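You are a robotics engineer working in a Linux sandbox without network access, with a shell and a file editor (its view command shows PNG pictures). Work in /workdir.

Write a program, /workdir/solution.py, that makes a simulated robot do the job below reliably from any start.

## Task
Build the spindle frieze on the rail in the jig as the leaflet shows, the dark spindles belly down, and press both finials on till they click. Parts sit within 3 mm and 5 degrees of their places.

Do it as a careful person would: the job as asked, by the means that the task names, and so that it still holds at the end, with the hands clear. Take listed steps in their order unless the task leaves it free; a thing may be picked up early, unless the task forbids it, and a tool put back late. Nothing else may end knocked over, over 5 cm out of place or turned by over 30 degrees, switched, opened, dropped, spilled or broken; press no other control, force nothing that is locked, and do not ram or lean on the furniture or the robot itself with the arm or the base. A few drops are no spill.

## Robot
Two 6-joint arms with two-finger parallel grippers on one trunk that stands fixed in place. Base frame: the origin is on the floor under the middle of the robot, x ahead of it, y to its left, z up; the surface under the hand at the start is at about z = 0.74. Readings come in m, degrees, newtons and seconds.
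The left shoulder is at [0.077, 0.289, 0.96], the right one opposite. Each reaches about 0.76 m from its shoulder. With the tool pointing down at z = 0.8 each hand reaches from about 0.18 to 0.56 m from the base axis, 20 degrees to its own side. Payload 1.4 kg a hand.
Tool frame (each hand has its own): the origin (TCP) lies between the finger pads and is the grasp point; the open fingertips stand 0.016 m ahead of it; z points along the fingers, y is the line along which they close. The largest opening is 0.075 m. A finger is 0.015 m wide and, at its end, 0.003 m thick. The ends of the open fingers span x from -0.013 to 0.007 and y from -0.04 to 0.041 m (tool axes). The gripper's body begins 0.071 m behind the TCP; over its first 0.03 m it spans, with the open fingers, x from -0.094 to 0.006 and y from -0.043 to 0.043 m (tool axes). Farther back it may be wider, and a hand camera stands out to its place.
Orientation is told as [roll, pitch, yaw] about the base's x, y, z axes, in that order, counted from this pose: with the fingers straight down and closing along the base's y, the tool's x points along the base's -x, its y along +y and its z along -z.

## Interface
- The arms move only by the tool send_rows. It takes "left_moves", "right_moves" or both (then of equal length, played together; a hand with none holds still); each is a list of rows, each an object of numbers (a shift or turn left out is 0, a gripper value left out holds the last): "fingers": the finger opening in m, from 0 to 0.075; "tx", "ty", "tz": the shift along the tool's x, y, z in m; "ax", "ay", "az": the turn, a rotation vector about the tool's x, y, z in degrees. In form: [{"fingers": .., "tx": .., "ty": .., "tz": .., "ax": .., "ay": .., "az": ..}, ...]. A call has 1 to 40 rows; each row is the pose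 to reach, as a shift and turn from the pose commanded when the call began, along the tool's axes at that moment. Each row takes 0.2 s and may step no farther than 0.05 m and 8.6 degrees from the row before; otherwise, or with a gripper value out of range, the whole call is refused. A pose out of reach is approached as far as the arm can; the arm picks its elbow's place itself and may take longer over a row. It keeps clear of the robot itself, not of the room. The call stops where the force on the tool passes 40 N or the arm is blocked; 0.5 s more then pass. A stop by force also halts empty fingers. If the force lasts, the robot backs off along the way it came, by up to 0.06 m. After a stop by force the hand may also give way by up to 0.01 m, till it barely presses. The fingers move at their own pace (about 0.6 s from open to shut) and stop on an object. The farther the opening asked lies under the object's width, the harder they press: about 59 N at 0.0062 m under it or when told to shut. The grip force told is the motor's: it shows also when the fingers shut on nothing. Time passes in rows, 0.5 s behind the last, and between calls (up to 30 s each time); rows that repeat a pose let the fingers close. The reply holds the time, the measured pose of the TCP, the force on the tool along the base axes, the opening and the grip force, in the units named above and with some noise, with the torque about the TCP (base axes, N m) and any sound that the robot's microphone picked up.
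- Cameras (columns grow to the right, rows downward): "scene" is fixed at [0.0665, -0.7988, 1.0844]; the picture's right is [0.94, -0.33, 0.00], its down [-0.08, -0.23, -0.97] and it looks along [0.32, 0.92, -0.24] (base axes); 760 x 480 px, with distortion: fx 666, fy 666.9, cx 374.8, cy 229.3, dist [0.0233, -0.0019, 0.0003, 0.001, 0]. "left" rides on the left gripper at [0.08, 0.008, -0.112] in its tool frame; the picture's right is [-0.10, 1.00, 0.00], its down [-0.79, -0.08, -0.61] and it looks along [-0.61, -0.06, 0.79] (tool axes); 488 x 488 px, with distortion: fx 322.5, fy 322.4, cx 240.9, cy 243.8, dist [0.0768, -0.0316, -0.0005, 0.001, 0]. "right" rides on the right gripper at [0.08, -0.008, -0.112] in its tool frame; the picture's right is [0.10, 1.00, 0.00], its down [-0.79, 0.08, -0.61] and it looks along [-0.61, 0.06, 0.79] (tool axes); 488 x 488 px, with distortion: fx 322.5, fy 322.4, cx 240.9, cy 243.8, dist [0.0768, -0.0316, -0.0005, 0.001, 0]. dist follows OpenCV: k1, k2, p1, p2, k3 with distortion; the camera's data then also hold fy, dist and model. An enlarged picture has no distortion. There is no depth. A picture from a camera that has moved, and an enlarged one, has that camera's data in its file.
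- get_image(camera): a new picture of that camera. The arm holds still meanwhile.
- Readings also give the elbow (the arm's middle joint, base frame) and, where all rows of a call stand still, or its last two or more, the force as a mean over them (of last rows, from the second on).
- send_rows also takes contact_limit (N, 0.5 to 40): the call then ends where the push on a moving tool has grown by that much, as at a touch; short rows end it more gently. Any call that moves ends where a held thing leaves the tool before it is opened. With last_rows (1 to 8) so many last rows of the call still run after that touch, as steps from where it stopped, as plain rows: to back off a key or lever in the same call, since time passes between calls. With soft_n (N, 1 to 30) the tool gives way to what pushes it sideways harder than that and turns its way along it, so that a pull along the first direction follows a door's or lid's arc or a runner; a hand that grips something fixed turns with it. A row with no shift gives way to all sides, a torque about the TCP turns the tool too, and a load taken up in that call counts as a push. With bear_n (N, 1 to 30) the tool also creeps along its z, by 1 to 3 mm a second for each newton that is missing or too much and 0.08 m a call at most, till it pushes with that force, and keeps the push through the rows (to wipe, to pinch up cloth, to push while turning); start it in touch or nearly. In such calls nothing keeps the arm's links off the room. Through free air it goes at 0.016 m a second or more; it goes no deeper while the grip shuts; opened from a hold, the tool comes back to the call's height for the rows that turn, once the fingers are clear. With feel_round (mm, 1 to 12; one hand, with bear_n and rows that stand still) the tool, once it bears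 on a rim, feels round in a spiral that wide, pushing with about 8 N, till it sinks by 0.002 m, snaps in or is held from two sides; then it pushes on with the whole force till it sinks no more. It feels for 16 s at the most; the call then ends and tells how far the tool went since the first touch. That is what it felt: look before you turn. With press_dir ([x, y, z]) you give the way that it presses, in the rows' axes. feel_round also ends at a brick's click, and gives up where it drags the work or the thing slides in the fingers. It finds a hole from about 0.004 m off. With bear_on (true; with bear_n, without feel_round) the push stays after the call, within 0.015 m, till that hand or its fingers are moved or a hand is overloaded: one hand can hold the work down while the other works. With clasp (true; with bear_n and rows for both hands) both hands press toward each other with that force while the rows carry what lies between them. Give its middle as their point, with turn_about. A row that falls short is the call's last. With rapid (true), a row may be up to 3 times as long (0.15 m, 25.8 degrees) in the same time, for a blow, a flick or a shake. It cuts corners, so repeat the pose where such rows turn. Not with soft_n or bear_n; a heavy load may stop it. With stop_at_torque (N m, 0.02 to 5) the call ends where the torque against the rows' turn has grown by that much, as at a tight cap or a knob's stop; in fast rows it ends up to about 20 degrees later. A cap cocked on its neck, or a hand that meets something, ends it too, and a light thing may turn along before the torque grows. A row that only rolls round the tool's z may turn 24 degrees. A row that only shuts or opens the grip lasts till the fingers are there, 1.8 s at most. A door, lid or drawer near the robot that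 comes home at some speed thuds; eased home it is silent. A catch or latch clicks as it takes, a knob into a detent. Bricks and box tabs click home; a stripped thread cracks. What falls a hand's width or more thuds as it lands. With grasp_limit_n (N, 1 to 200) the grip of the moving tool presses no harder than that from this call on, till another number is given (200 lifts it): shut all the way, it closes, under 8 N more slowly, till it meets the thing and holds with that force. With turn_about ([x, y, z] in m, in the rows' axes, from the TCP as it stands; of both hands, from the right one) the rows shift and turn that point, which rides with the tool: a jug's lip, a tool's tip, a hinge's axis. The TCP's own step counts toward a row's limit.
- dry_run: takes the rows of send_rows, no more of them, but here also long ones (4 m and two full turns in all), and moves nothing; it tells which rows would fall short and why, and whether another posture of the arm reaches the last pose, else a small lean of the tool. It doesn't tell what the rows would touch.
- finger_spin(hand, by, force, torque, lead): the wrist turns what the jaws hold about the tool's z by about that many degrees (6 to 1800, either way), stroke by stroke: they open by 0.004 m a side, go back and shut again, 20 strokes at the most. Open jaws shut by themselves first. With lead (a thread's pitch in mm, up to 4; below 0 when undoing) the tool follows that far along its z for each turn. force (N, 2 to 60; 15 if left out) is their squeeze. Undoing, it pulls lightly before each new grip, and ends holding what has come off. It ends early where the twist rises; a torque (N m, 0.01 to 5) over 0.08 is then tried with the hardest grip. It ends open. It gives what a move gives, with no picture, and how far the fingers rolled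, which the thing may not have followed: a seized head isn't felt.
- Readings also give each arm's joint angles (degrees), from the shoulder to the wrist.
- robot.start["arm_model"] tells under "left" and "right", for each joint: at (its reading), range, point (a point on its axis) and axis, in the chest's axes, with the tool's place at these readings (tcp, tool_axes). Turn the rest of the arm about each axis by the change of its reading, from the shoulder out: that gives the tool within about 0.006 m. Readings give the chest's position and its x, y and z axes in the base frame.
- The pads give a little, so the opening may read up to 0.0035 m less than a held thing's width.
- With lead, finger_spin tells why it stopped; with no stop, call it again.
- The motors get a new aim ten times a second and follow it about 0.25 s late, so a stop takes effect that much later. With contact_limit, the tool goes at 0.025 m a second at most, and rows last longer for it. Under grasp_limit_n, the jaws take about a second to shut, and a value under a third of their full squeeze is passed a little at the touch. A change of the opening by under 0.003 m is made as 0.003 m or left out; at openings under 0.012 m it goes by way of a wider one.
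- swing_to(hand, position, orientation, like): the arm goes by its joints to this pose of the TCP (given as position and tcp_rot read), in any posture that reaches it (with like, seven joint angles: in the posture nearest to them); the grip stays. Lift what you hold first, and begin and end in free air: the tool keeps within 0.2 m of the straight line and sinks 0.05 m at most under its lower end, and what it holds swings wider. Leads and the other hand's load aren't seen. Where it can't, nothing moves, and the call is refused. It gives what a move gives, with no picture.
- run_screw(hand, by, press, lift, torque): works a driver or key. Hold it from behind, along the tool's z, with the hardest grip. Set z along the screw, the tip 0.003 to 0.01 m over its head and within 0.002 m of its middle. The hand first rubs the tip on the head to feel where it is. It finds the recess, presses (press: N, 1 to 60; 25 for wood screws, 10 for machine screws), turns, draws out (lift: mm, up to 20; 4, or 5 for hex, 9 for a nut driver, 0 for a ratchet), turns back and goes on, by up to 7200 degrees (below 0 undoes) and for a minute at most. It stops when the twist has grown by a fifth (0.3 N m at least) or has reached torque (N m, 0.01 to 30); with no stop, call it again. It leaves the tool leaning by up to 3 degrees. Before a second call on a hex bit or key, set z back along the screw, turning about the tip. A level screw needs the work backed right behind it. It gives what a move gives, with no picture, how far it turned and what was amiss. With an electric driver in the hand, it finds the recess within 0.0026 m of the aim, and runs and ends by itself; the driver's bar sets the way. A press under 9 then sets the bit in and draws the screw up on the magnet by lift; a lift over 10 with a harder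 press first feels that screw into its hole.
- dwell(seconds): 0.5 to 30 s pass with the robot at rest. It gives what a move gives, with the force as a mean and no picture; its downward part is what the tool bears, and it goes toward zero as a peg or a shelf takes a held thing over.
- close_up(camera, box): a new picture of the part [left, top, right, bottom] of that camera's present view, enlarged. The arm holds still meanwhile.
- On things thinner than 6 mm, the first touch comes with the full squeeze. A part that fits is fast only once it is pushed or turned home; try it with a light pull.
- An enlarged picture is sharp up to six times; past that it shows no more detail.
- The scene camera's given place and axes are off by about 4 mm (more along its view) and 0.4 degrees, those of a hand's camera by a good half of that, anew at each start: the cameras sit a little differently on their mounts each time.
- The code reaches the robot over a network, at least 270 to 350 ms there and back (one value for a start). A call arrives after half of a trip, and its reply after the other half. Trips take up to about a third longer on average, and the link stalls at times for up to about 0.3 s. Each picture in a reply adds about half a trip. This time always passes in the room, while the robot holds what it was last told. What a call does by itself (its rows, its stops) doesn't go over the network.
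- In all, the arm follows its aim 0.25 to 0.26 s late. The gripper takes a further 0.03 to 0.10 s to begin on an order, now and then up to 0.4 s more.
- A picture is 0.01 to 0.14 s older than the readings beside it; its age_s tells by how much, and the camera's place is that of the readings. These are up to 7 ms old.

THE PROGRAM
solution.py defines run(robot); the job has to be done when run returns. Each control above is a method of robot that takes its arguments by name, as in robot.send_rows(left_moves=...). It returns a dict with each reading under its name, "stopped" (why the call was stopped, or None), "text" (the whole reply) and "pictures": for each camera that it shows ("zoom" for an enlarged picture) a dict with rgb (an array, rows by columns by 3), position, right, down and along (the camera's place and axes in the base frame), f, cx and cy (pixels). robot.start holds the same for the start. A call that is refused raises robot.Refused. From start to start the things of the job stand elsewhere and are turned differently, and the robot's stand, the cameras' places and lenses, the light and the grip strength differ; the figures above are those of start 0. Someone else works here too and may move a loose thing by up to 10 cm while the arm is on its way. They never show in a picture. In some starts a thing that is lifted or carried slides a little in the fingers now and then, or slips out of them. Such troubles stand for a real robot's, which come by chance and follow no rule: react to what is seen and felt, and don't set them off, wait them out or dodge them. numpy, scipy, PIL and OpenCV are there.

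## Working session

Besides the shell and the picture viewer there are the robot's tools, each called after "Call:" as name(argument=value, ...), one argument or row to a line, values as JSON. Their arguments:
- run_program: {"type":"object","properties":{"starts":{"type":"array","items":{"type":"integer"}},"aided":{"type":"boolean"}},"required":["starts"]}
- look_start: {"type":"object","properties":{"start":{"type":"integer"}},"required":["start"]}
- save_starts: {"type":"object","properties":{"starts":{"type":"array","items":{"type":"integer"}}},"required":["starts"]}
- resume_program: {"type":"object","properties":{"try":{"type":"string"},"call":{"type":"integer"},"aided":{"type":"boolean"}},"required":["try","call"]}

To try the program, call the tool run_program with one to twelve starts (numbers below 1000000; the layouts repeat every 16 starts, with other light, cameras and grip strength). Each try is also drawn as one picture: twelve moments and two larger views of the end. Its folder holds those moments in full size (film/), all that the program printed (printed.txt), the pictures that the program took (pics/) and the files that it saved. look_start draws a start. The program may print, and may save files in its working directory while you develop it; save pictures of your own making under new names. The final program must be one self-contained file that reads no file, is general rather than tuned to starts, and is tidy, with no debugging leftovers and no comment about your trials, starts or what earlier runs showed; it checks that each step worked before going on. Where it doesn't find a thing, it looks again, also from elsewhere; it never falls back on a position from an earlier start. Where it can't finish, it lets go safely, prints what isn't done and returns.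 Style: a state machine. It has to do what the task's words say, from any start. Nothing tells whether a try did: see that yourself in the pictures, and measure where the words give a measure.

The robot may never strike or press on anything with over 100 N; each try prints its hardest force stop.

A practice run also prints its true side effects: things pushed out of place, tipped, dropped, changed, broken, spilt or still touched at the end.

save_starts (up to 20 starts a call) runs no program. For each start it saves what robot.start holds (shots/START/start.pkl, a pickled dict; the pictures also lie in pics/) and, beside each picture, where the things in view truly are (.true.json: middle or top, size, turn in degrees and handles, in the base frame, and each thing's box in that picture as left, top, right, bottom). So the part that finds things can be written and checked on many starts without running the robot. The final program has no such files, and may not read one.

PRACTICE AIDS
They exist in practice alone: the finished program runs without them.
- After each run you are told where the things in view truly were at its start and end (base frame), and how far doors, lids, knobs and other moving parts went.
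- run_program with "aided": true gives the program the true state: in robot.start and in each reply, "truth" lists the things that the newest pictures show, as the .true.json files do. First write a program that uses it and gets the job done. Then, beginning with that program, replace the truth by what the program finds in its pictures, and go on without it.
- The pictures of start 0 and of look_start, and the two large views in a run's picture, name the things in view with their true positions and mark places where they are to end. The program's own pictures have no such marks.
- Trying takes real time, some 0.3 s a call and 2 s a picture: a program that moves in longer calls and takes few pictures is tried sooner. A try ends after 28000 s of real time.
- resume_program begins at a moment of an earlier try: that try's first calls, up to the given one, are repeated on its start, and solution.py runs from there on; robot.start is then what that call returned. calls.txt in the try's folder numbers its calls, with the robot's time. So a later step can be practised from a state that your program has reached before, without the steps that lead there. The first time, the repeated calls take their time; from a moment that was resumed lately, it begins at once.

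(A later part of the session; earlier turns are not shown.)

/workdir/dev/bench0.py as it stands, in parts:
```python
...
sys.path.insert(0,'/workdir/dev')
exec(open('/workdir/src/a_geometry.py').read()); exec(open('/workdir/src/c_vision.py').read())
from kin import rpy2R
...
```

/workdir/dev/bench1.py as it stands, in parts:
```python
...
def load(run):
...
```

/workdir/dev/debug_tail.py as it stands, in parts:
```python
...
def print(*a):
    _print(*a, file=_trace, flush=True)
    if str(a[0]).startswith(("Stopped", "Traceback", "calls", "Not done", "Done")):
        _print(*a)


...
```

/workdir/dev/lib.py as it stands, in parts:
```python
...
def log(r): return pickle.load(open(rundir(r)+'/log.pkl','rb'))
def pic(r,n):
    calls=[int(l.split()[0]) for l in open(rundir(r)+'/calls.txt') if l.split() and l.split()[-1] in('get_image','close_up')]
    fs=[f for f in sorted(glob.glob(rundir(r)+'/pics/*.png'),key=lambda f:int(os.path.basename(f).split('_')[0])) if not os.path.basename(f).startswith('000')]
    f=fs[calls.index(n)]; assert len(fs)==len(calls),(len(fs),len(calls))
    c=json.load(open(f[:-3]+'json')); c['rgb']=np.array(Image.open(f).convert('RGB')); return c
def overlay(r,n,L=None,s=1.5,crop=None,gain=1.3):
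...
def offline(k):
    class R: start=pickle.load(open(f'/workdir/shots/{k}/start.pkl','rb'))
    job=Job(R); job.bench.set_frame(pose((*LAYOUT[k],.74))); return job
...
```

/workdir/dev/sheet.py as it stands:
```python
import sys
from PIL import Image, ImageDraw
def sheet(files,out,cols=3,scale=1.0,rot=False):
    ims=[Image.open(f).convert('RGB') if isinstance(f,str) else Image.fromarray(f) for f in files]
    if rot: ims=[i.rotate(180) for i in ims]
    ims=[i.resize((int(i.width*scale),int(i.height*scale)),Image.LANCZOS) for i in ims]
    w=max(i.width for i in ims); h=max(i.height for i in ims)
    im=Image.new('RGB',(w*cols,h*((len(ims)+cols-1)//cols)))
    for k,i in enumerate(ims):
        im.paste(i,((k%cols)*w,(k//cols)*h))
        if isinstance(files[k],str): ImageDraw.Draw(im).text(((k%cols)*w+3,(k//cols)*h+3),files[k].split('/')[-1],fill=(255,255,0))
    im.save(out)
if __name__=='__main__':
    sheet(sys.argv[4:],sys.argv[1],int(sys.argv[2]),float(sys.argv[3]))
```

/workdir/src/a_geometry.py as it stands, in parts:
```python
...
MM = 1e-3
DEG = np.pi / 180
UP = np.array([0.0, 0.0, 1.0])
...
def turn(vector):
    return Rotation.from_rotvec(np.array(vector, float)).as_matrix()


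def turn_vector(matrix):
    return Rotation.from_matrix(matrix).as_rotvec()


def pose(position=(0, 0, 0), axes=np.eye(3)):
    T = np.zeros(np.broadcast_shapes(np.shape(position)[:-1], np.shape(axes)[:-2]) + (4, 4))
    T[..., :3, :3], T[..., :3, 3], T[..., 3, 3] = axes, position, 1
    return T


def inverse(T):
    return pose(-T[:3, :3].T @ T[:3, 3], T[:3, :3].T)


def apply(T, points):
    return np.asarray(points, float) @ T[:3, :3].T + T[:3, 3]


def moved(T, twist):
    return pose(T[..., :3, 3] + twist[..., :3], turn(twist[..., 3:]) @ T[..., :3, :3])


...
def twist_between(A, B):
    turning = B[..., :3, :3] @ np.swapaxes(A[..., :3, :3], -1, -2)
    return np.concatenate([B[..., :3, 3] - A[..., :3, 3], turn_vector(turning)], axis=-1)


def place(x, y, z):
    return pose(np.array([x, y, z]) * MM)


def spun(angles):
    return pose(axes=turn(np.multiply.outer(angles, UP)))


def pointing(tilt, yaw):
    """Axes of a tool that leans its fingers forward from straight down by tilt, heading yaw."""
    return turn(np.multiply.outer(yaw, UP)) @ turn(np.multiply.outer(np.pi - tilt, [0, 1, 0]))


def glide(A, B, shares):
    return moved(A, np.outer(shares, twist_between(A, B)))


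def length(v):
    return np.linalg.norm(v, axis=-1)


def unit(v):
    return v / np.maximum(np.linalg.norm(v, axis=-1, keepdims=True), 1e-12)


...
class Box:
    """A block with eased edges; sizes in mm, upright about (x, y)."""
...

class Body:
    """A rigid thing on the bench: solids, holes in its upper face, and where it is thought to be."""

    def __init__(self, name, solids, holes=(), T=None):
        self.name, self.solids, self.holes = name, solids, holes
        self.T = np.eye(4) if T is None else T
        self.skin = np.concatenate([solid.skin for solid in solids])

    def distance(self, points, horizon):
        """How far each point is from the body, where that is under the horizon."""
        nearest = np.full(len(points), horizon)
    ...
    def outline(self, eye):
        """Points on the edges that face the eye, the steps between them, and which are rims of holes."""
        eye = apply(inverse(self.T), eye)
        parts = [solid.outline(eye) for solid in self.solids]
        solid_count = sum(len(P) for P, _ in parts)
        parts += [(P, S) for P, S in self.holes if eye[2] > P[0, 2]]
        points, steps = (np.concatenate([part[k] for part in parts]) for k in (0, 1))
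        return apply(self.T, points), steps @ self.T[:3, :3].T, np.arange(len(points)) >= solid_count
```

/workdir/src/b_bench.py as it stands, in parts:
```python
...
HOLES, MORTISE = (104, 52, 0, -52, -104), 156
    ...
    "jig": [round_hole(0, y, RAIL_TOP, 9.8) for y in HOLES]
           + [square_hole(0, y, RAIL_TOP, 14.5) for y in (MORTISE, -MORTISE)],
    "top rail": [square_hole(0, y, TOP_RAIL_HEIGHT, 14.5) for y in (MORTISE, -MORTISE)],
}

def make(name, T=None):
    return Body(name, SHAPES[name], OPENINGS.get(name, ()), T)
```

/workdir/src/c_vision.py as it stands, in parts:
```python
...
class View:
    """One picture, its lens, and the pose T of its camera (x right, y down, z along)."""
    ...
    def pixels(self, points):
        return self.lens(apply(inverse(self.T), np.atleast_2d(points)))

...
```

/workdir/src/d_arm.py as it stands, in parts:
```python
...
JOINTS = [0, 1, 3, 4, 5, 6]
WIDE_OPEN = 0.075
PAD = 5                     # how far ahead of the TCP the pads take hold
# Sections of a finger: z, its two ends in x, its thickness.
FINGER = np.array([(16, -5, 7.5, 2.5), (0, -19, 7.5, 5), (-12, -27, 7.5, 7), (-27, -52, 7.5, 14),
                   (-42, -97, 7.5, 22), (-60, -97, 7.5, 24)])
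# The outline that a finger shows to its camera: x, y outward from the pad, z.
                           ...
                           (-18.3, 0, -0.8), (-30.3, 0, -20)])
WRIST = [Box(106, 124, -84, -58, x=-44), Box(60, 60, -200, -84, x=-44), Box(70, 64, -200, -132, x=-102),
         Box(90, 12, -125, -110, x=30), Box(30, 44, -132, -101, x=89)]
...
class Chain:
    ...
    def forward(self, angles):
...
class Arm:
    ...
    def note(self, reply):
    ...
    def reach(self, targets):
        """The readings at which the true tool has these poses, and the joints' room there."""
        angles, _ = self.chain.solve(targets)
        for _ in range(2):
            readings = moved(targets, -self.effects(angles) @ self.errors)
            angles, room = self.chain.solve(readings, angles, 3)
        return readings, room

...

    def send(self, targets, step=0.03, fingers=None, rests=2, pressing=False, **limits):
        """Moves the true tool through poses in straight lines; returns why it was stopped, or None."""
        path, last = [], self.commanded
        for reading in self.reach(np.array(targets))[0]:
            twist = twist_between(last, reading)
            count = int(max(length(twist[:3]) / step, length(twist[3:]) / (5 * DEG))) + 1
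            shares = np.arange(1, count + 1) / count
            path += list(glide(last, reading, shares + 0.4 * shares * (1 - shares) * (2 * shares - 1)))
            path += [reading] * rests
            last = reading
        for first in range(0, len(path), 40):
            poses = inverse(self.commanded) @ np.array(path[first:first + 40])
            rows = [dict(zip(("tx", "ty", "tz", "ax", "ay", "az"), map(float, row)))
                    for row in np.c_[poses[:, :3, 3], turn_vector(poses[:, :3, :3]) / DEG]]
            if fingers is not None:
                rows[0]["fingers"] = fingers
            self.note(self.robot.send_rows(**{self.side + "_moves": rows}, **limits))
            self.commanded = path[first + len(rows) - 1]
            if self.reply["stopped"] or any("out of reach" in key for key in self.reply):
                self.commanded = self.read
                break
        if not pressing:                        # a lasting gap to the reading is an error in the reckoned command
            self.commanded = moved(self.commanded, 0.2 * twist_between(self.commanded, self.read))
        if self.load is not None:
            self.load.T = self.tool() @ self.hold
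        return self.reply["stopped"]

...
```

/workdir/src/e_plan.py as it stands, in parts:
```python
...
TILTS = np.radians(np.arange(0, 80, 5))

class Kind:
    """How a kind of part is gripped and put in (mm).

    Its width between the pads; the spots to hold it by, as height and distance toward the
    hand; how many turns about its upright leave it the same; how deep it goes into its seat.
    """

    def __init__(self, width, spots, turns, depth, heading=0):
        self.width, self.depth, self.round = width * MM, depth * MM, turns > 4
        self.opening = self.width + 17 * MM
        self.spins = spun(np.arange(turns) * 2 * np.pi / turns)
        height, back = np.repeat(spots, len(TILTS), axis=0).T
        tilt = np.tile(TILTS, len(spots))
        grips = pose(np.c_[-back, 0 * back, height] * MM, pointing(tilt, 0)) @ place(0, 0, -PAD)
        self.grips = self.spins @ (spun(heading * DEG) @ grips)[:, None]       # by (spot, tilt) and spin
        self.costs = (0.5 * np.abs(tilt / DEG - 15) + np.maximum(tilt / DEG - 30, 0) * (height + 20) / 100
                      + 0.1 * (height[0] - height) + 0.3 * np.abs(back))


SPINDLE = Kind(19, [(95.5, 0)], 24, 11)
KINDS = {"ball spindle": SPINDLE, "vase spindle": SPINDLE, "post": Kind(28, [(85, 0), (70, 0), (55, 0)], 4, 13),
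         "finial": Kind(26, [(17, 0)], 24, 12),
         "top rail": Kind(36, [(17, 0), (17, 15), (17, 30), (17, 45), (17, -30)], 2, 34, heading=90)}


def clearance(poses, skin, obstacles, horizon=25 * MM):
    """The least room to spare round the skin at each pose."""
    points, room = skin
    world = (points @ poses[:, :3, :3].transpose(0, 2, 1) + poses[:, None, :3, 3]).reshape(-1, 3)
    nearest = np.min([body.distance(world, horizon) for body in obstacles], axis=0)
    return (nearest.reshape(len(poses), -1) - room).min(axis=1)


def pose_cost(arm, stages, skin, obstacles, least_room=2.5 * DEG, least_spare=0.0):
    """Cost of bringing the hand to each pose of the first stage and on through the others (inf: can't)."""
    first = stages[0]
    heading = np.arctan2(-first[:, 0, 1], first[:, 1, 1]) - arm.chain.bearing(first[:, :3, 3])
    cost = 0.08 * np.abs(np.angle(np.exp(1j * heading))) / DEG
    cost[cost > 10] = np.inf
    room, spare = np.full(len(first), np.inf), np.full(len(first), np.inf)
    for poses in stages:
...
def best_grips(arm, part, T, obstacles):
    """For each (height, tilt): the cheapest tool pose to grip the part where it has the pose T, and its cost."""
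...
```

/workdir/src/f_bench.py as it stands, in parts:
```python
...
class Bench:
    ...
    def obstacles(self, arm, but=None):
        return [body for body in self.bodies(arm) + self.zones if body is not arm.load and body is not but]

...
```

```bash
cd /workdir && cat > dev/t22.py <<'E'
from lib import *
L=log(sys.argv[1]); a,b=int(sys.argv[2]),int(sys.argv[3]); U=np.r_[[MM]*3,[DEG]*3]
h0=None
for e in L:
    if not a<=e['n']<=b: continue
    if e['kind']=='camera': cam=e
    if e['kind']=='locate' and e['held']:
        tool=cam['T']@inverse(cam['mount']); hold=inverse(tool)@e['T']
        if h0 is None: h0=hold
        rd=cam['read']@inverse(cam['mount'])
        print(e['n'],'true-read',twist_between(rd,tool)/U,'innov',twist_between(cam['before']@inverse(cam['mount']),tool)/U,'hold',twist_between(h0,hold)/U,round(e['score'],2),len(cam['edges'][0]),'err',e['err'])
E
python3 dev/t22.py 010_start9 153 176; python3 dev/t22.py 010_start9 178 196;  python3 dev/t22.py 010_start0 140 168
```

```text
154 true-read [-4.11  0.36 -5.08 -0.4   3.35 -0.84] innov [-0.17 -0.14 -0.51  0.02  0.1   0.04] hold [0. 0. 0. 0. 0. 0.] 0.8 313 err [ 0.27  0.17 -0.53]
157 true-read [  3.19 -12.28  -6.99  -3.69   0.85  -0.78] innov [-1.12 -0.21  1.71  0.09 -0.17 -0.07] hold [-0.2  -0.08 -0.14  0.02 -0.01  0.06] 0.96 478 err [ 0.23  0.36 -0.54]
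159 true-read [  2.11 -11.61  -7.39  -3.72   0.84  -0.65] innov [-1.08  0.78 -0.43 -0.03 -0.    0.12] hold [ 1.8  -0.01 -0.5  -0.03  1.75 -0.24] 0.98 523 err [-0.04 -0.1  -0.55]
161 true-read [  1.54 -10.89  -7.74  -3.74   0.91  -0.6 ] innov [-0.51  0.65 -0.22 -0.03  0.    0.06] hold [ 1.29  0.08 -0.51 -0.13  1.42 -0.39] 0.95 517 err [-0.57 -0.11 -0.1 ]
163 true-read [  1.49 -11.01  -7.32  -3.68   0.87  -0.62] innov [-0.02 -0.15  0.49  0.05 -0.06 -0.01] hold [ 0.13 -0.02  0.12 -0.04  0.38 -0.23] 0.97 508 err [-0.67 -0.16 -0.43]
165 true-read [  3.53 -12.23  -6.97  -3.66   0.85  -0.87] innov [ 1.93 -1.18  0.27  0.03 -0.   -0.25] hold [ 0.21 -0.02 -0.   -0.05  0.36 -0.26] 0.97 506 err [-0.49 -0.01 -0.66]
167 true-read [  3.54 -12.49  -7.14  -3.65   0.87  -0.85] innov [-0.05 -0.24 -0.15  0.01  0.04  0.01] hold [ 1.4   0.03 -0.27 -0.09  1.6  -0.41] 0.93 508 err [-0.12 -0.03 -0.55]
169 true-read [  2.75 -11.93  -7.72  -3.76   0.9   -0.73] innov [-0.79  0.53 -0.55 -0.1   0.03  0.13] hold [ 1.74  0.1  -0.31 -0.17  1.8  -0.58] 0.95 514 err [-0.03 -0.42 -0.37]
171 true-read [  1.5  -10.98  -7.41  -3.74   0.89  -0.62] innov [-1.2   0.87  0.5   0.01 -0.04  0.12] hold [ 0.12  0.02  0.08 -0.1   0.35 -0.4 ] 1.0 502 err [-0.43  0.49 -0.02]
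174 true-read [  1.91 -11.38  -6.94  -3.68   0.88  -0.66] innov [ 0.33 -0.29  0.31  0.04 -0.   -0.07] hold [ 2.1  -0.01 -0.47 -0.01  1.98 -0.21] 0.89 550 err [ 0.21 -0.18 -1.  ]
186 true-read [-3.95  0.73 -5.36 -0.54  3.41 -0.71] innov [-0.09 -0.43 -0.66 -0.05  0.02 -0.01] hold [0. 0. 0. 0. 0. 0.] 0.74 90 err [-0.18  0.3  -0.18]
188 true-read [-1.88 -5.47 -4.8  -1.75  2.91 -0.92] innov [ 0.64 -1.32 -0.32  0.03  0.11 -0.19] hold [ 0.03 -0.02  0.09  0.04  0.08  0.03] 0.67 946 err [ 0.   -0.32  0.73]
190 true-read [-1.9  -5.19 -4.81 -1.78  2.95 -0.91] innov [ 0.01  0.3  -0.04 -0.03  0.06  0.02] hold [-0.12  0.03 -0.   -0.01 -0.06 -0.05] 0.71 953 err [ 0.42 -0.09  0.  ]
192 true-read [-1.66 -4.94 -4.45 -1.82  2.96 -0.99] innov [ 0.3   0.26  0.26 -0.05  0.05 -0.08] hold [ 9.87 -2.45 -3.02  1.79  7.05  0.32] 0.52 972 err [-2.44 -0.79 -0.38]
141 true-read [-2.23 -0.05 -0.6   0.   -3.06  2.51] innov [ 1.   -0.75  0.14  0.03 -0.01 -0.11] hold [0. 0. 0. 0. 0. 0.] 0.91 479 err [-0.01  0.43 -0.32]
143 true-read [-1.3  -0.78 -0.24  0.02 -3.09  2.36] innov [ 0.94 -0.74  0.38  0.02 -0.02 -0.14] hold [-0.21  0.05  0.13 -0.12 -0.14 -0.18] 0.94 476 err [-0.27  1.36 -0.78]
145 true-read [-0.92 -1.27  0.11  0.03 -3.09  2.31] innov [ 0.36 -0.51  0.39  0.   -0.02 -0.06] hold [-0.17  0.12 -0.05 -0.24 -0.21 -0.34] 0.92 477 err [ 0.04  0.79 -0.52]
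147 true-read [-1.   -1.24  0.08  0.04 -3.09  2.32] innov [-0.08 -0.01  0.    0.01  0.    0.02] hold [-0.12  0.18 -0.07 -0.34 -0.17 -0.47] 0.93 475 err [-0.1   0.93 -0.54]
149 true-read [-0.99 -1.12 -0.44 -0.   -3.06  2.36] innov [ 0.    0.11 -0.52 -0.04  0.01  0.03] hold [-0.16  0.08 -0.02 -0.23 -0.16 -0.37] 0.96 481 err [-0.47  0.74 -0.44]
152 true-read [-1.03 -1.55  0.19  0.08 -3.    2.52] innov [-0.09 -0.2   0.6   0.07  0.07  0.16] hold [ 0.19  0.09 -0.01 -0.26  0.17 -0.43] 0.91 558 err [-0.05  0.68 -0.54]
162 true-read [-3.58 -4.37  3.18 -0.98 -1.49  2.91] innov [-0.09 -0.57 -0.95 -0.06  0.03 -0.02] hold [-20.36  -0.89   8.57   0.44 -15.29  -0.62] 0.79 90 err [ 0.33 -0.16 -0.49]
164 true-read [-3.41 -3.18  3.2  -0.68 -1.64  2.95] innov [ 0.14 -1.14 -0.42  0.03  0.07  0.02] hold [-20.38  -0.93   8.48   0.51 -15.34  -0.56] 0.63 994 err [0.08 0.14 0.28]
166 true-read [-3.21 -3.47  3.6  -0.64 -1.69  2.95] innov [ 0.17 -0.32  0.36  0.05 -0.05  0.01] hold [-20.43  -0.93   8.46   0.58 -15.38  -0.22] 0.63 982 err [ 0.09 -0.95  0.6 ]
168 true-read [-3.22 -3.57  3.47 -0.65 -1.65  2.89] innov [-0.01 -0.2  -0.14  0.02  0.01 -0.05] hold [-20.47  -0.94   8.39   0.6  -15.44  -0.16] 0.62 967 err [ 0.66 -0.58 -0.07]
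```

```bash
cd /workdir && cat > dev/t23.py <<'E'
from lib import *
r=sys.argv[1]; L=log(r)
ims=[overlay(r,int(n),L,s=2.4,crop=(120,40,370,330),gain=1.5) for n in sys.argv[2:]]
sheet(ims,'/workdir/pics/a.png',3)
E
python3 dev/t23.py 010_start9 157 159 190
```

```text
(no output)
```

View /workdir/pics/a.png

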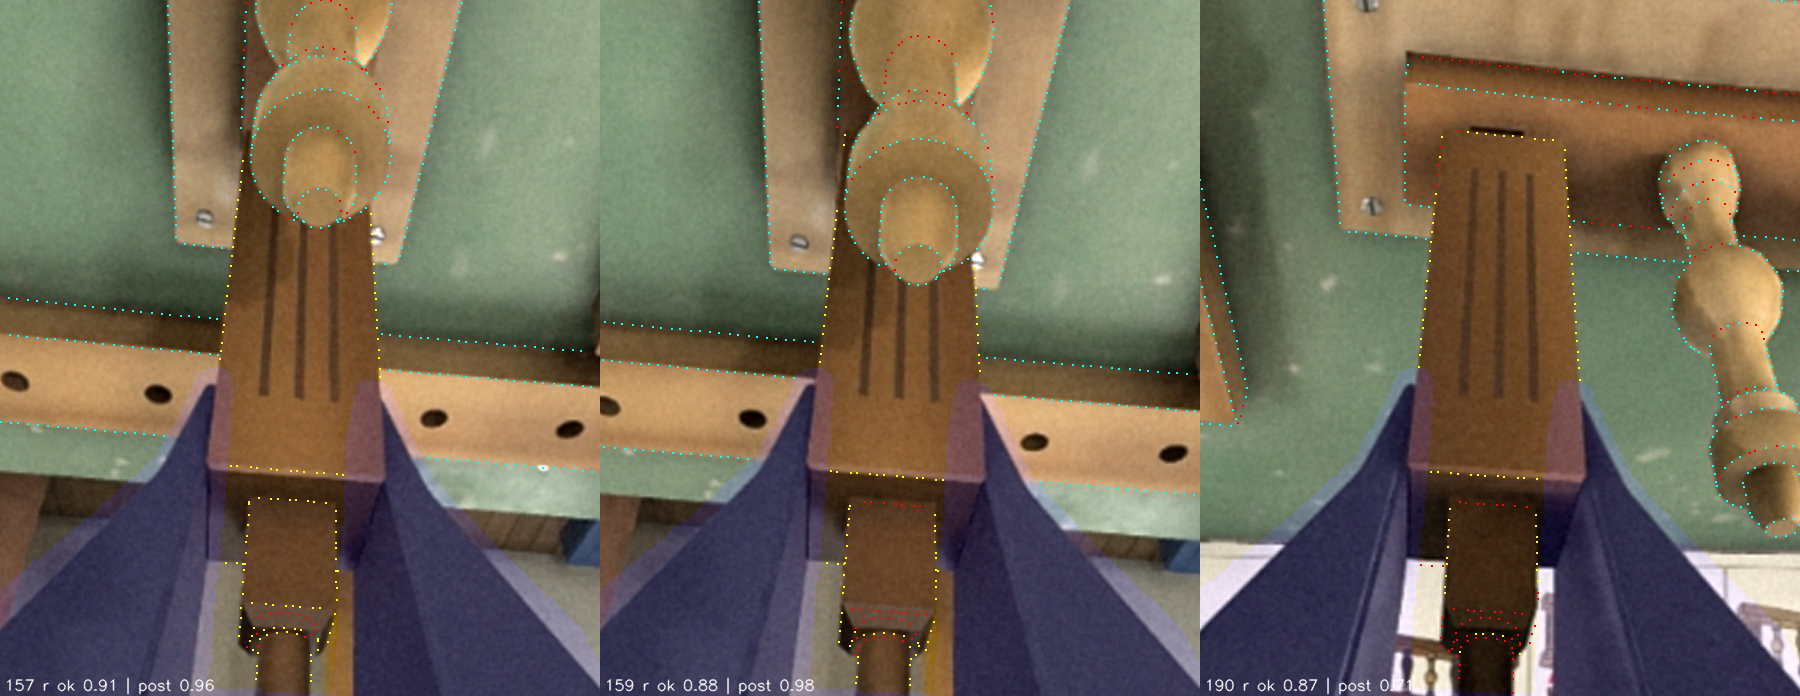

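```bash
cd /workdir && cat > dev/t24.py <<'E'
from lib import *
ims=[]
for r in('010_start9','010_start0','010_start7'):
    L=log(r); best=[]
    for e in L:
        if e['kind']=='camera' and e['placed'] and len(e['edges'][0])>300:
            for name,T,settled in e['world']:
                if name=='post' and settled:
                    for k in range(4):
                        F=T@spun(k*np.pi/2); eye=apply(inverse(F),e['T'][:3,3])-[.014,0,.05]; d=length(eye)
                        v=View(pic(r,e['n'])) if eye[0]/d>.75 and d<.2 else None
                        if v is not None:
                            v.T=e['T']; c=apply(F,np.array([[14,y,z] for y in(-14,14) for z in(0,100)])*MM); uv=v.pixels(c)
                            if (uv>5).all() and (uv[:,1]<230).all() and (uv[:,0]<480).all(): best.append((eye[0]/d/d,e['n'],v,F))
    best.sort(key=lambda b:-b[0])
    for _,n,v,F in best[:2]:
        s=7; y,z=np.meshgrid(np.arange(-18*s,18*s)/s,np.arange(106*s,-5*s,-1)/s); P=np.stack([0*y+14,y,z],-1)*MM
        uv=v.pixels(apply(F,P.reshape(-1,3))).reshape(*y.shape,2).astype(np.float32)
        im=np.clip(cv2.remap(v.rgb,uv[...,0],uv[...,1],cv2.INTER_CUBIC)*1.6,0,255).astype(np.uint8)
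        g=im[...,0].astype(float); p=g[30*s:80*s].mean(0); 
        from scipy.signal import find_peaks,peak_widths
        pk,_=find_peaks(-p,prominence=10); print(r,n,y[0][pk],peak_widths(-p,pk)[0]/s)
        for zz in range(0,101,10): cv2.putText(im,f'-{zz}',(0,(106-zz)*s+4),0,.4,(255,255,0))
        ims.append(im)
sheet(ims,'/workdir/pics/a.png',6)
E
python3 dev/t24.py
```

```text
Traceback (most recent call last):
  File "/workdir/dev/t24.py", line 25, in <module>
    sheet(ims,'/workdir/pics/a.png',6)
    ~~~~~^^^^^^^^^^^^^^^^^^^^^^^^^^^^^
  File "/workdir/dev/sheet.py", line 7, in sheet
    w=max(i.width for i in ims); h=max(i.height for i in ims)
ValueError: max() iterable argument is empty
```

View /workdir/pics/a.png

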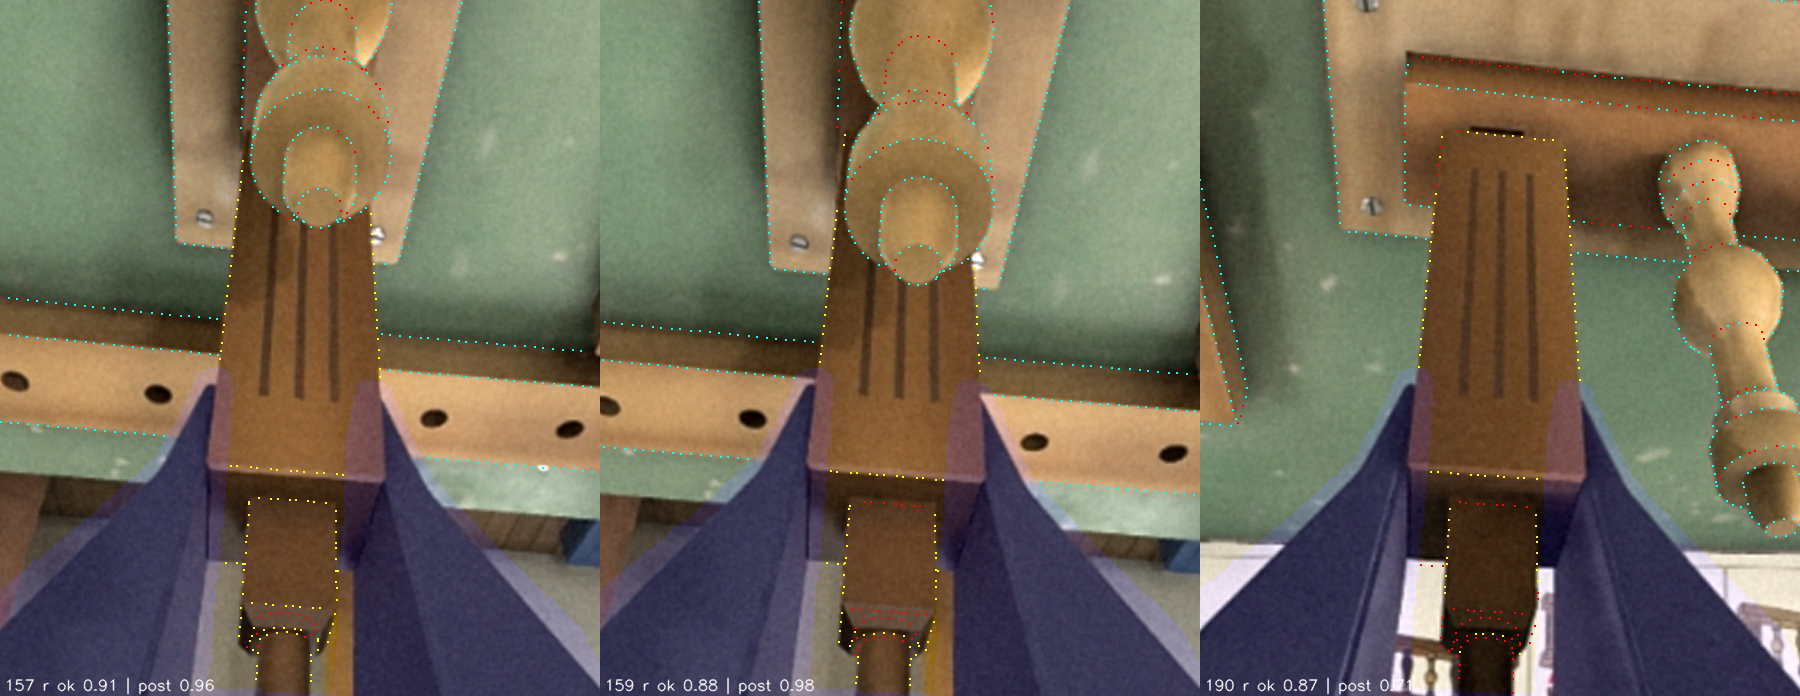

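```bash
cd /workdir && sed -i 's/eye\[0\]\/d>.75 and d<.2/eye[0]\/d>.5 and d<.22/; s/>300:/>60:/; s/uv\[:,1\]<230/uv[:,1]<330/' dev/t24.py && python3 dev/t24.py
```

```text
010_start9 151 [15.57] [9.62]
010_start9 183 [-5.86  0.    6.  ] [1.62 1.68 2.47]
010_start0 128 [-6.    0.    6.   13.29] [1.55 1.56 1.6  2.72]
010_start0 130 [-6.    0.    6.   13.43] [1.54 1.56 1.63 2.95]
010_start7 188 [-11.57] [2.72]
010_start7 186 [-11.71] [2.51]
```

View /workdir/pics/a.png

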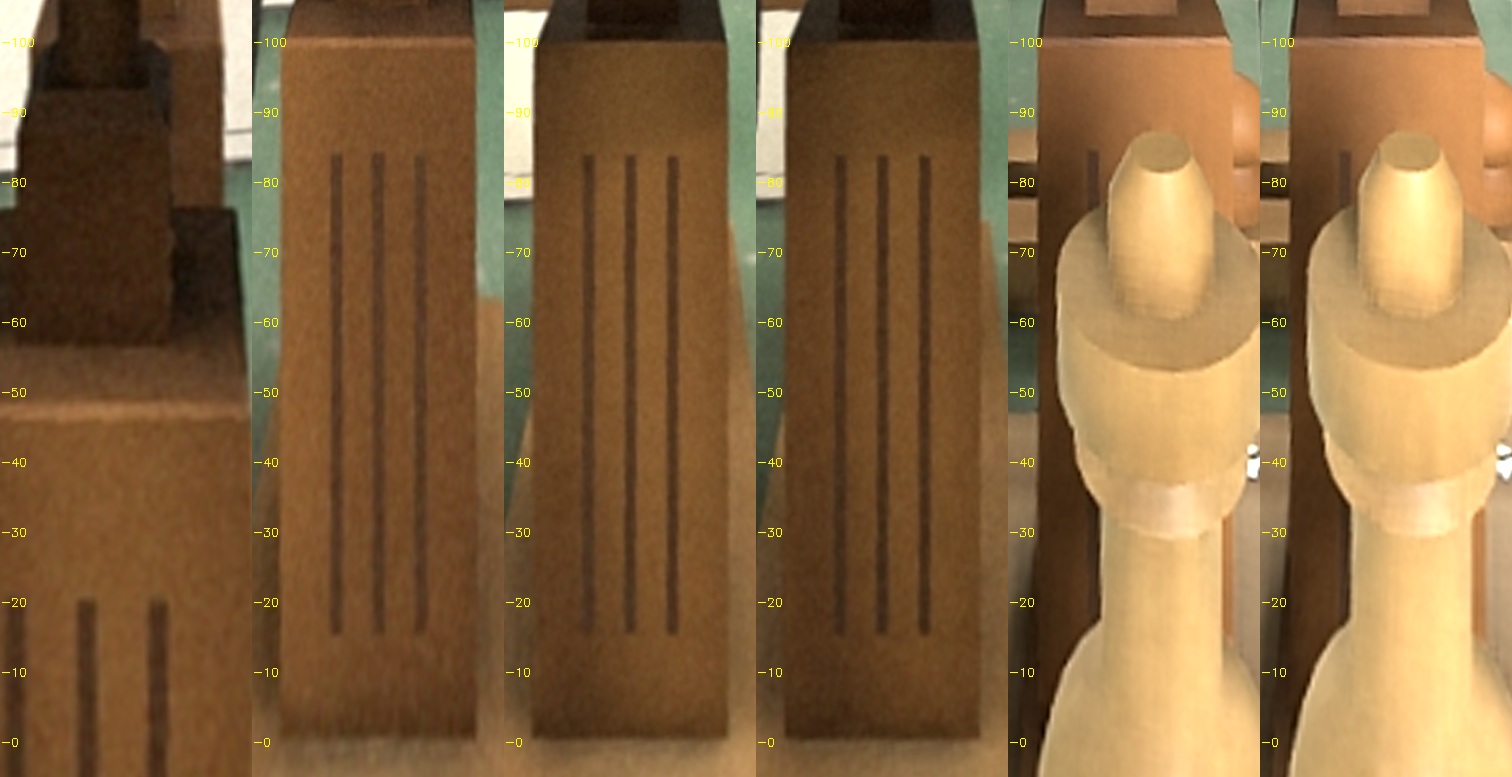

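```bash
cd /workdir && cp -r src src_old1 && python3 - <<'E'
import re
def sub(p,a,b):
    s=open(p).read(); assert s.count(a)==1,(p,a,s.count(a)); open(p,'w').write(s.replace(a,b))
g='src/a_geometry.py'
sub(g,'''class Body:
    """A rigid thing on the bench: solids, holes in its upper face, and where it is thought to be."""
''','''def flute(side, x, y, z0, z1, width):
    """The rim of a dark upright groove in the face at x, turned by quarter turns; its long sides count little."""
    along = np.linspace(z0 + 2, z1 - 2, 20)
    rim = ([(x, y + way * width / 2, z, 0, 0, way) for way in (1, -1) for z in along]
           + [(x, y, z0, 0, 2, 0), (x, y, z1, 0, -2, 0)])
    quarter = turn(side * np.pi / 2 * UP)
    return np.array(rim)[:, :3] * MM @ quarter.T, np.array(rim)[:, 3:] * MM @ quarter.T


class Body:
    """A rigid thing on the bench: solids, the rims of dark holes in them, and where it is thought to be."""
''')
sub(g,"parts += [(P, S) for P, S in self.holes if eye[2] > P[0, 2]]",
      "parts += [(P, S) for P, S in self.holes if unit(np.cross(P - P[0], S).sum(axis=0)) @ unit(eye - P[0]) > 0.25]")
b='src/b_bench.py'
sub(b,'''for y in (MORTISE, -MORTISE)],
}''','''for y in (MORTISE, -MORTISE)],
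    "post": [flute(side, 14.2, y, 16, 84, 1.6) for side in range(4) for y in (-6, 0, 6)],
}''')
d='src/d_arm.py'
sub(d,"(-60, -97, 7.5, 24)])","(-70, -97, 7.5, 24.5)])")
sub(d,"WRIST = [Box(106, 124, -84, -58, x=-44)","WRIST = [Box(106, 88, -84, -58, x=-44)")
sub(d,"WIDE_OPEN = 0.075\n","STIFFNESS = np.array([80, 80, 80, 10, 10, 10])      # of the joints, in N m per radian\nWIDE_OPEN = 0.075\n")
s=open(d).read(); a=s.index("    def send(")
s=s[:a]+'''    def play(self, path, fingers=None, **limits):
        """Commands these readings, one row each."""
        for first in range(0, len(path), 40):
            poses = inverse(self.commanded) @ np.array(path[first:first + 40])
            rows = [dict(zip(("tx", "ty", "tz", "ax", "ay", "az"), map(float, row)))
                    for row in np.c_[poses[:, :3, 3], turn_vector(poses[:, :3, :3]) / DEG]]
            if fingers is not None:
                rows[0]["fingers"] = float(fingers)
            self.note(self.robot.send_rows(**{self.side + "_moves": rows}, **limits))
            self.commanded = path[first + len(rows) - 1]
            if self.reply["stopped"] or any("out of reach" in key for key in self.reply):
                self.commanded = self.read
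                break
        if self.load is not None:
            self.load.T = self.tool() @ self.hold

    def path_to(self, readings, step):
        """Rows that ease from the last command through the readings and rest at each."""
        path = [self.commanded]
        for reading in readings:
            twist = twist_between(path[-1], reading)
            count = int(max(length(twist[:3]) / step, length(twist[3:]) / (5 * DEG))) + 1
            shares = np.arange(1, count + 1) / count
            path += [*glide(path[-1], reading, shares + 0.4 * shares * (1 - shares) * (2 * shares - 1)), reading, reading]
        return path[1:]

    def send(self, targets, step=0.03, fingers=None, **limits):
        """Moves the true tool through poses in straight lines."""
        self.play(self.path_to(self.reach(np.array(targets))[0], step), fingers, **limits)
        if not limits:                          # a lasting gap to the reading is an error in the reckoned command
            self.commanded = moved(self.commanded, 0.2 * twist_between(self.commanded, self.read))

    def set_fingers(self, opening):
        self.play([self.commanded] * 3, opening)

    def bear_down(self, rest, depth):
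        """Commands the tool deeper, allowing for the way the soft joints give, and keeps it over the reading rest."""
        J = self.chain.forward(self.angles[None])[1][0]
        give = J @ (J[2] / STIFFNESS)
        drift = twist_between(self.read, rest) * [1, 1, 0, 1, 1, 1]
        self.play(self.path_to([moved(self.commanded, 0.7 * drift - depth * give / give[2])], 0.003))

    def ease_off(self):
        self.play(self.path_to([self.read], 0.01))
'''
open(d,'w').write(s)

e='src/e_plan.py'
s=open(e).read(); a=s.index("class Kind:"); b_=s.index("def clearance")
s=s[:a]+'''class Kind:
    """How a kind of part is gripped and put in (mm).

    Its width between the pads; the spots to hold it by, as height and distance toward the
    hand; how many turns about its upright leave it the same; how deep it goes into its seat;
    the points that have to meet the seat; and how far it stands proud until it is pressed.
    """

    def __init__(self, width, spots, turns, depth, tips, proud=0, heading=0):
        self.width, self.depth, self.proud, self.round = width * MM, depth * MM, proud * MM, turns > 4
        self.opening, self.tips = self.width + 17 * MM, np.array(tips) * MM
        self.spins = spun(np.arange(turns) * 2 * np.pi / turns)
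        height, back = np.repeat(spots, len(TILTS), axis=0).T
        self.tilts = np.tile(TILTS, len(spots))
        grips = pose(np.c_[-back, 0 * back, height] * MM, pointing(self.tilts, 0)) @ place(0, 0, -PAD)
        self.grips = self.spins @ (spun(heading * DEG) @ grips)[:, None]       # by (spot, tilt) and spin
        tilt = self.tilts / DEG
        self.costs = (0.5 * np.abs(tilt - 15) + np.maximum(tilt - 30, 0) * (height + 20) / 100
                      + 0.1 * (height[0] - height) + 0.3 * np.abs(back))

    def nearest_spin(self, T, like):
        """The pose T, turned as the part's shape allows to match another pose best."""
        turning = T[:3, :3].T @ like[:3, :3]
        angle = np.arctan2(turning[1, 0] - turning[0, 1], turning[0, 0] + turning[1, 1])
        share = 2 * np.pi / len(self.spins)
        return T @ spun(angle if self.round else share * np.round(angle / share))

    def misfit(self, part, T):
        """How far a part is from the pose T: sideways and upward at its worst tip, and its lean."""
        T = self.nearest_spin(T, part.T)
        off = apply(part.T, self.tips) - apply(T, self.tips)
        return length(off[:, :2]).max(), off[np.abs(off[:, 2]).argmax(), 2], length(twist_between(part.T, T)[3:])


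SPINDLE = Kind(19, [(95.5, 0)], 24, 11, [(0, 0, -11)])
KINDS = {"ball spindle": SPINDLE, "vase spindle": SPINDLE,
         "post": Kind(28, [(85, 0), (70, 0), (55, 0)], 4, 13, [(7, 7, -11), (-7, -7, -11)]),
         "finial": Kind(25, [(17, 0)], 24, 12, [(0, 0, 0)], proud=2),
         "top rail": Kind(36, [(17, 0), (17, 15), (17, 30), (17, 45), (17, -30)], 2, 34,
                          [(0, MORTISE, 0), (0, -MORTISE, 0)], heading=90)}


'''+s[b_:]
open(e,'w').write(s)
E
cat > dev/t25.py <<'E'
from lib import *
# top rail plans for all layouts
RAIL={0:(.291,.031,96),1:(.357,-.05,89),2:(.394,-.03,-100),3:(.425,-.03,82),4:(.382,-.065,72),5:(.286,-.112,-91),6:(.403,.144,103),7:(.295,.025,80),8:(.317,.104,-85),9:(.236,-.009,-88),10:(.259,0,99),11:(.232,.073,-79),12:(.277,.127,-85),13:(.333,-.147,-104),14:(.372,.031,-92),15:(.379,-.025,-98)}
for k in map(int,sys.argv[1:]):
    job=offline(k); b=job.bench; b.parts=[make(s.name,b.T@s.offset) for s in job.seats[:7]]
    x,y,a=RAIL[k]; part=make('top rail',pose((x,y,.74))@spun((a-90)*DEG)); out=f'{k}'
    for arm in job.arms:
        obs=[o for o in b.obstacles(arm) if o.name!='hand']
        c1=best_grips(arm,part,part.T,obs)[1]; c2=best_grips(arm,part,b.T@job.seats[7].offset,obs)[1]; c=c1+c2+KINDS['top rail'].costs; i=c.argmin()
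        out+=f" | {arm.side[0]} {c[i]:.0f} spot {i//16} tilt {5*(i%16)} ({c1[i]:.0f},{c2[i]:.0f}) pickable {np.isfinite(c1).sum()}"
    print(out)
E
python3 dev/t25.py $(seq 0 15)
```

```text
0 | l 7 spot 0 tilt 15 (3,4) pickable 45 | r 7 spot 0 tilt 15 (3,4) pickable 45
1 | l 13 spot 0 tilt 25 (4,4) pickable 45 | r 14 spot 0 tilt 25 (4,4) pickable 45
2 | l 43 spot 3 tilt 40 (6,7) pickable 45 | r 20 spot 0 tilt 30 (4,8) pickable 45
3 | l 44 spot 2 tilt 40 (6,12) pickable 41 | r 20 spot 0 tilt 30 (4,8) pickable 43
4 | l 33 spot 1 tilt 35 (6,10) pickable 45 | r 27 spot 0 tilt 35 (4,12) pickable 45
5 | l 7 spot 0 tilt 15 (2,5) pickable 44 | r 19 spot 0 tilt 30 (5,7) pickable 45
6 | l 17 spot 0 tilt 25 (5,7) pickable 45 | r inf spot 0 tilt 0 (inf,inf) pickable 21
7 | l 8 spot 0 tilt 15 (4,4) pickable 45 | r 8 spot 0 tilt 20 (2,4) pickable 45
8 | l 9 spot 0 tilt 15 (4,5) pickable 45 | r 29 spot 1 tilt 35 (4,8) pickable 44
9 | l 5 spot 0 tilt 15 (2,3) pickable 45 | r 7 spot 0 tilt 15 (3,4) pickable 45
10 | l 6 spot 0 tilt 15 (2,4) pickable 45 | r 7 spot 0 tilt 15 (3,4) pickable 45
11 | l 14 spot 0 tilt 5 (4,4) pickable 8 | r 25 spot 3 tilt 25 (4,3) pickable 9
12 | l 9 spot 0 tilt 15 (4,5) pickable 45 | r 14 spot 0 tilt 30 (3,3) pickable 43
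13 | l 33 spot 2 tilt 35 (5,7) pickable 34 | r 9 spot 0 tilt 15 (4,5) pickable 45
14 | l 22 spot 0 tilt 35 (5,5) pickable 45 | r 40 spot 3 tilt 40 (4,6) pickable 45
15 | l 32 spot 1 tilt 35 (5,10) pickable 45 | r 28 spot 0 tilt 35 (4,11) pickable 45
```

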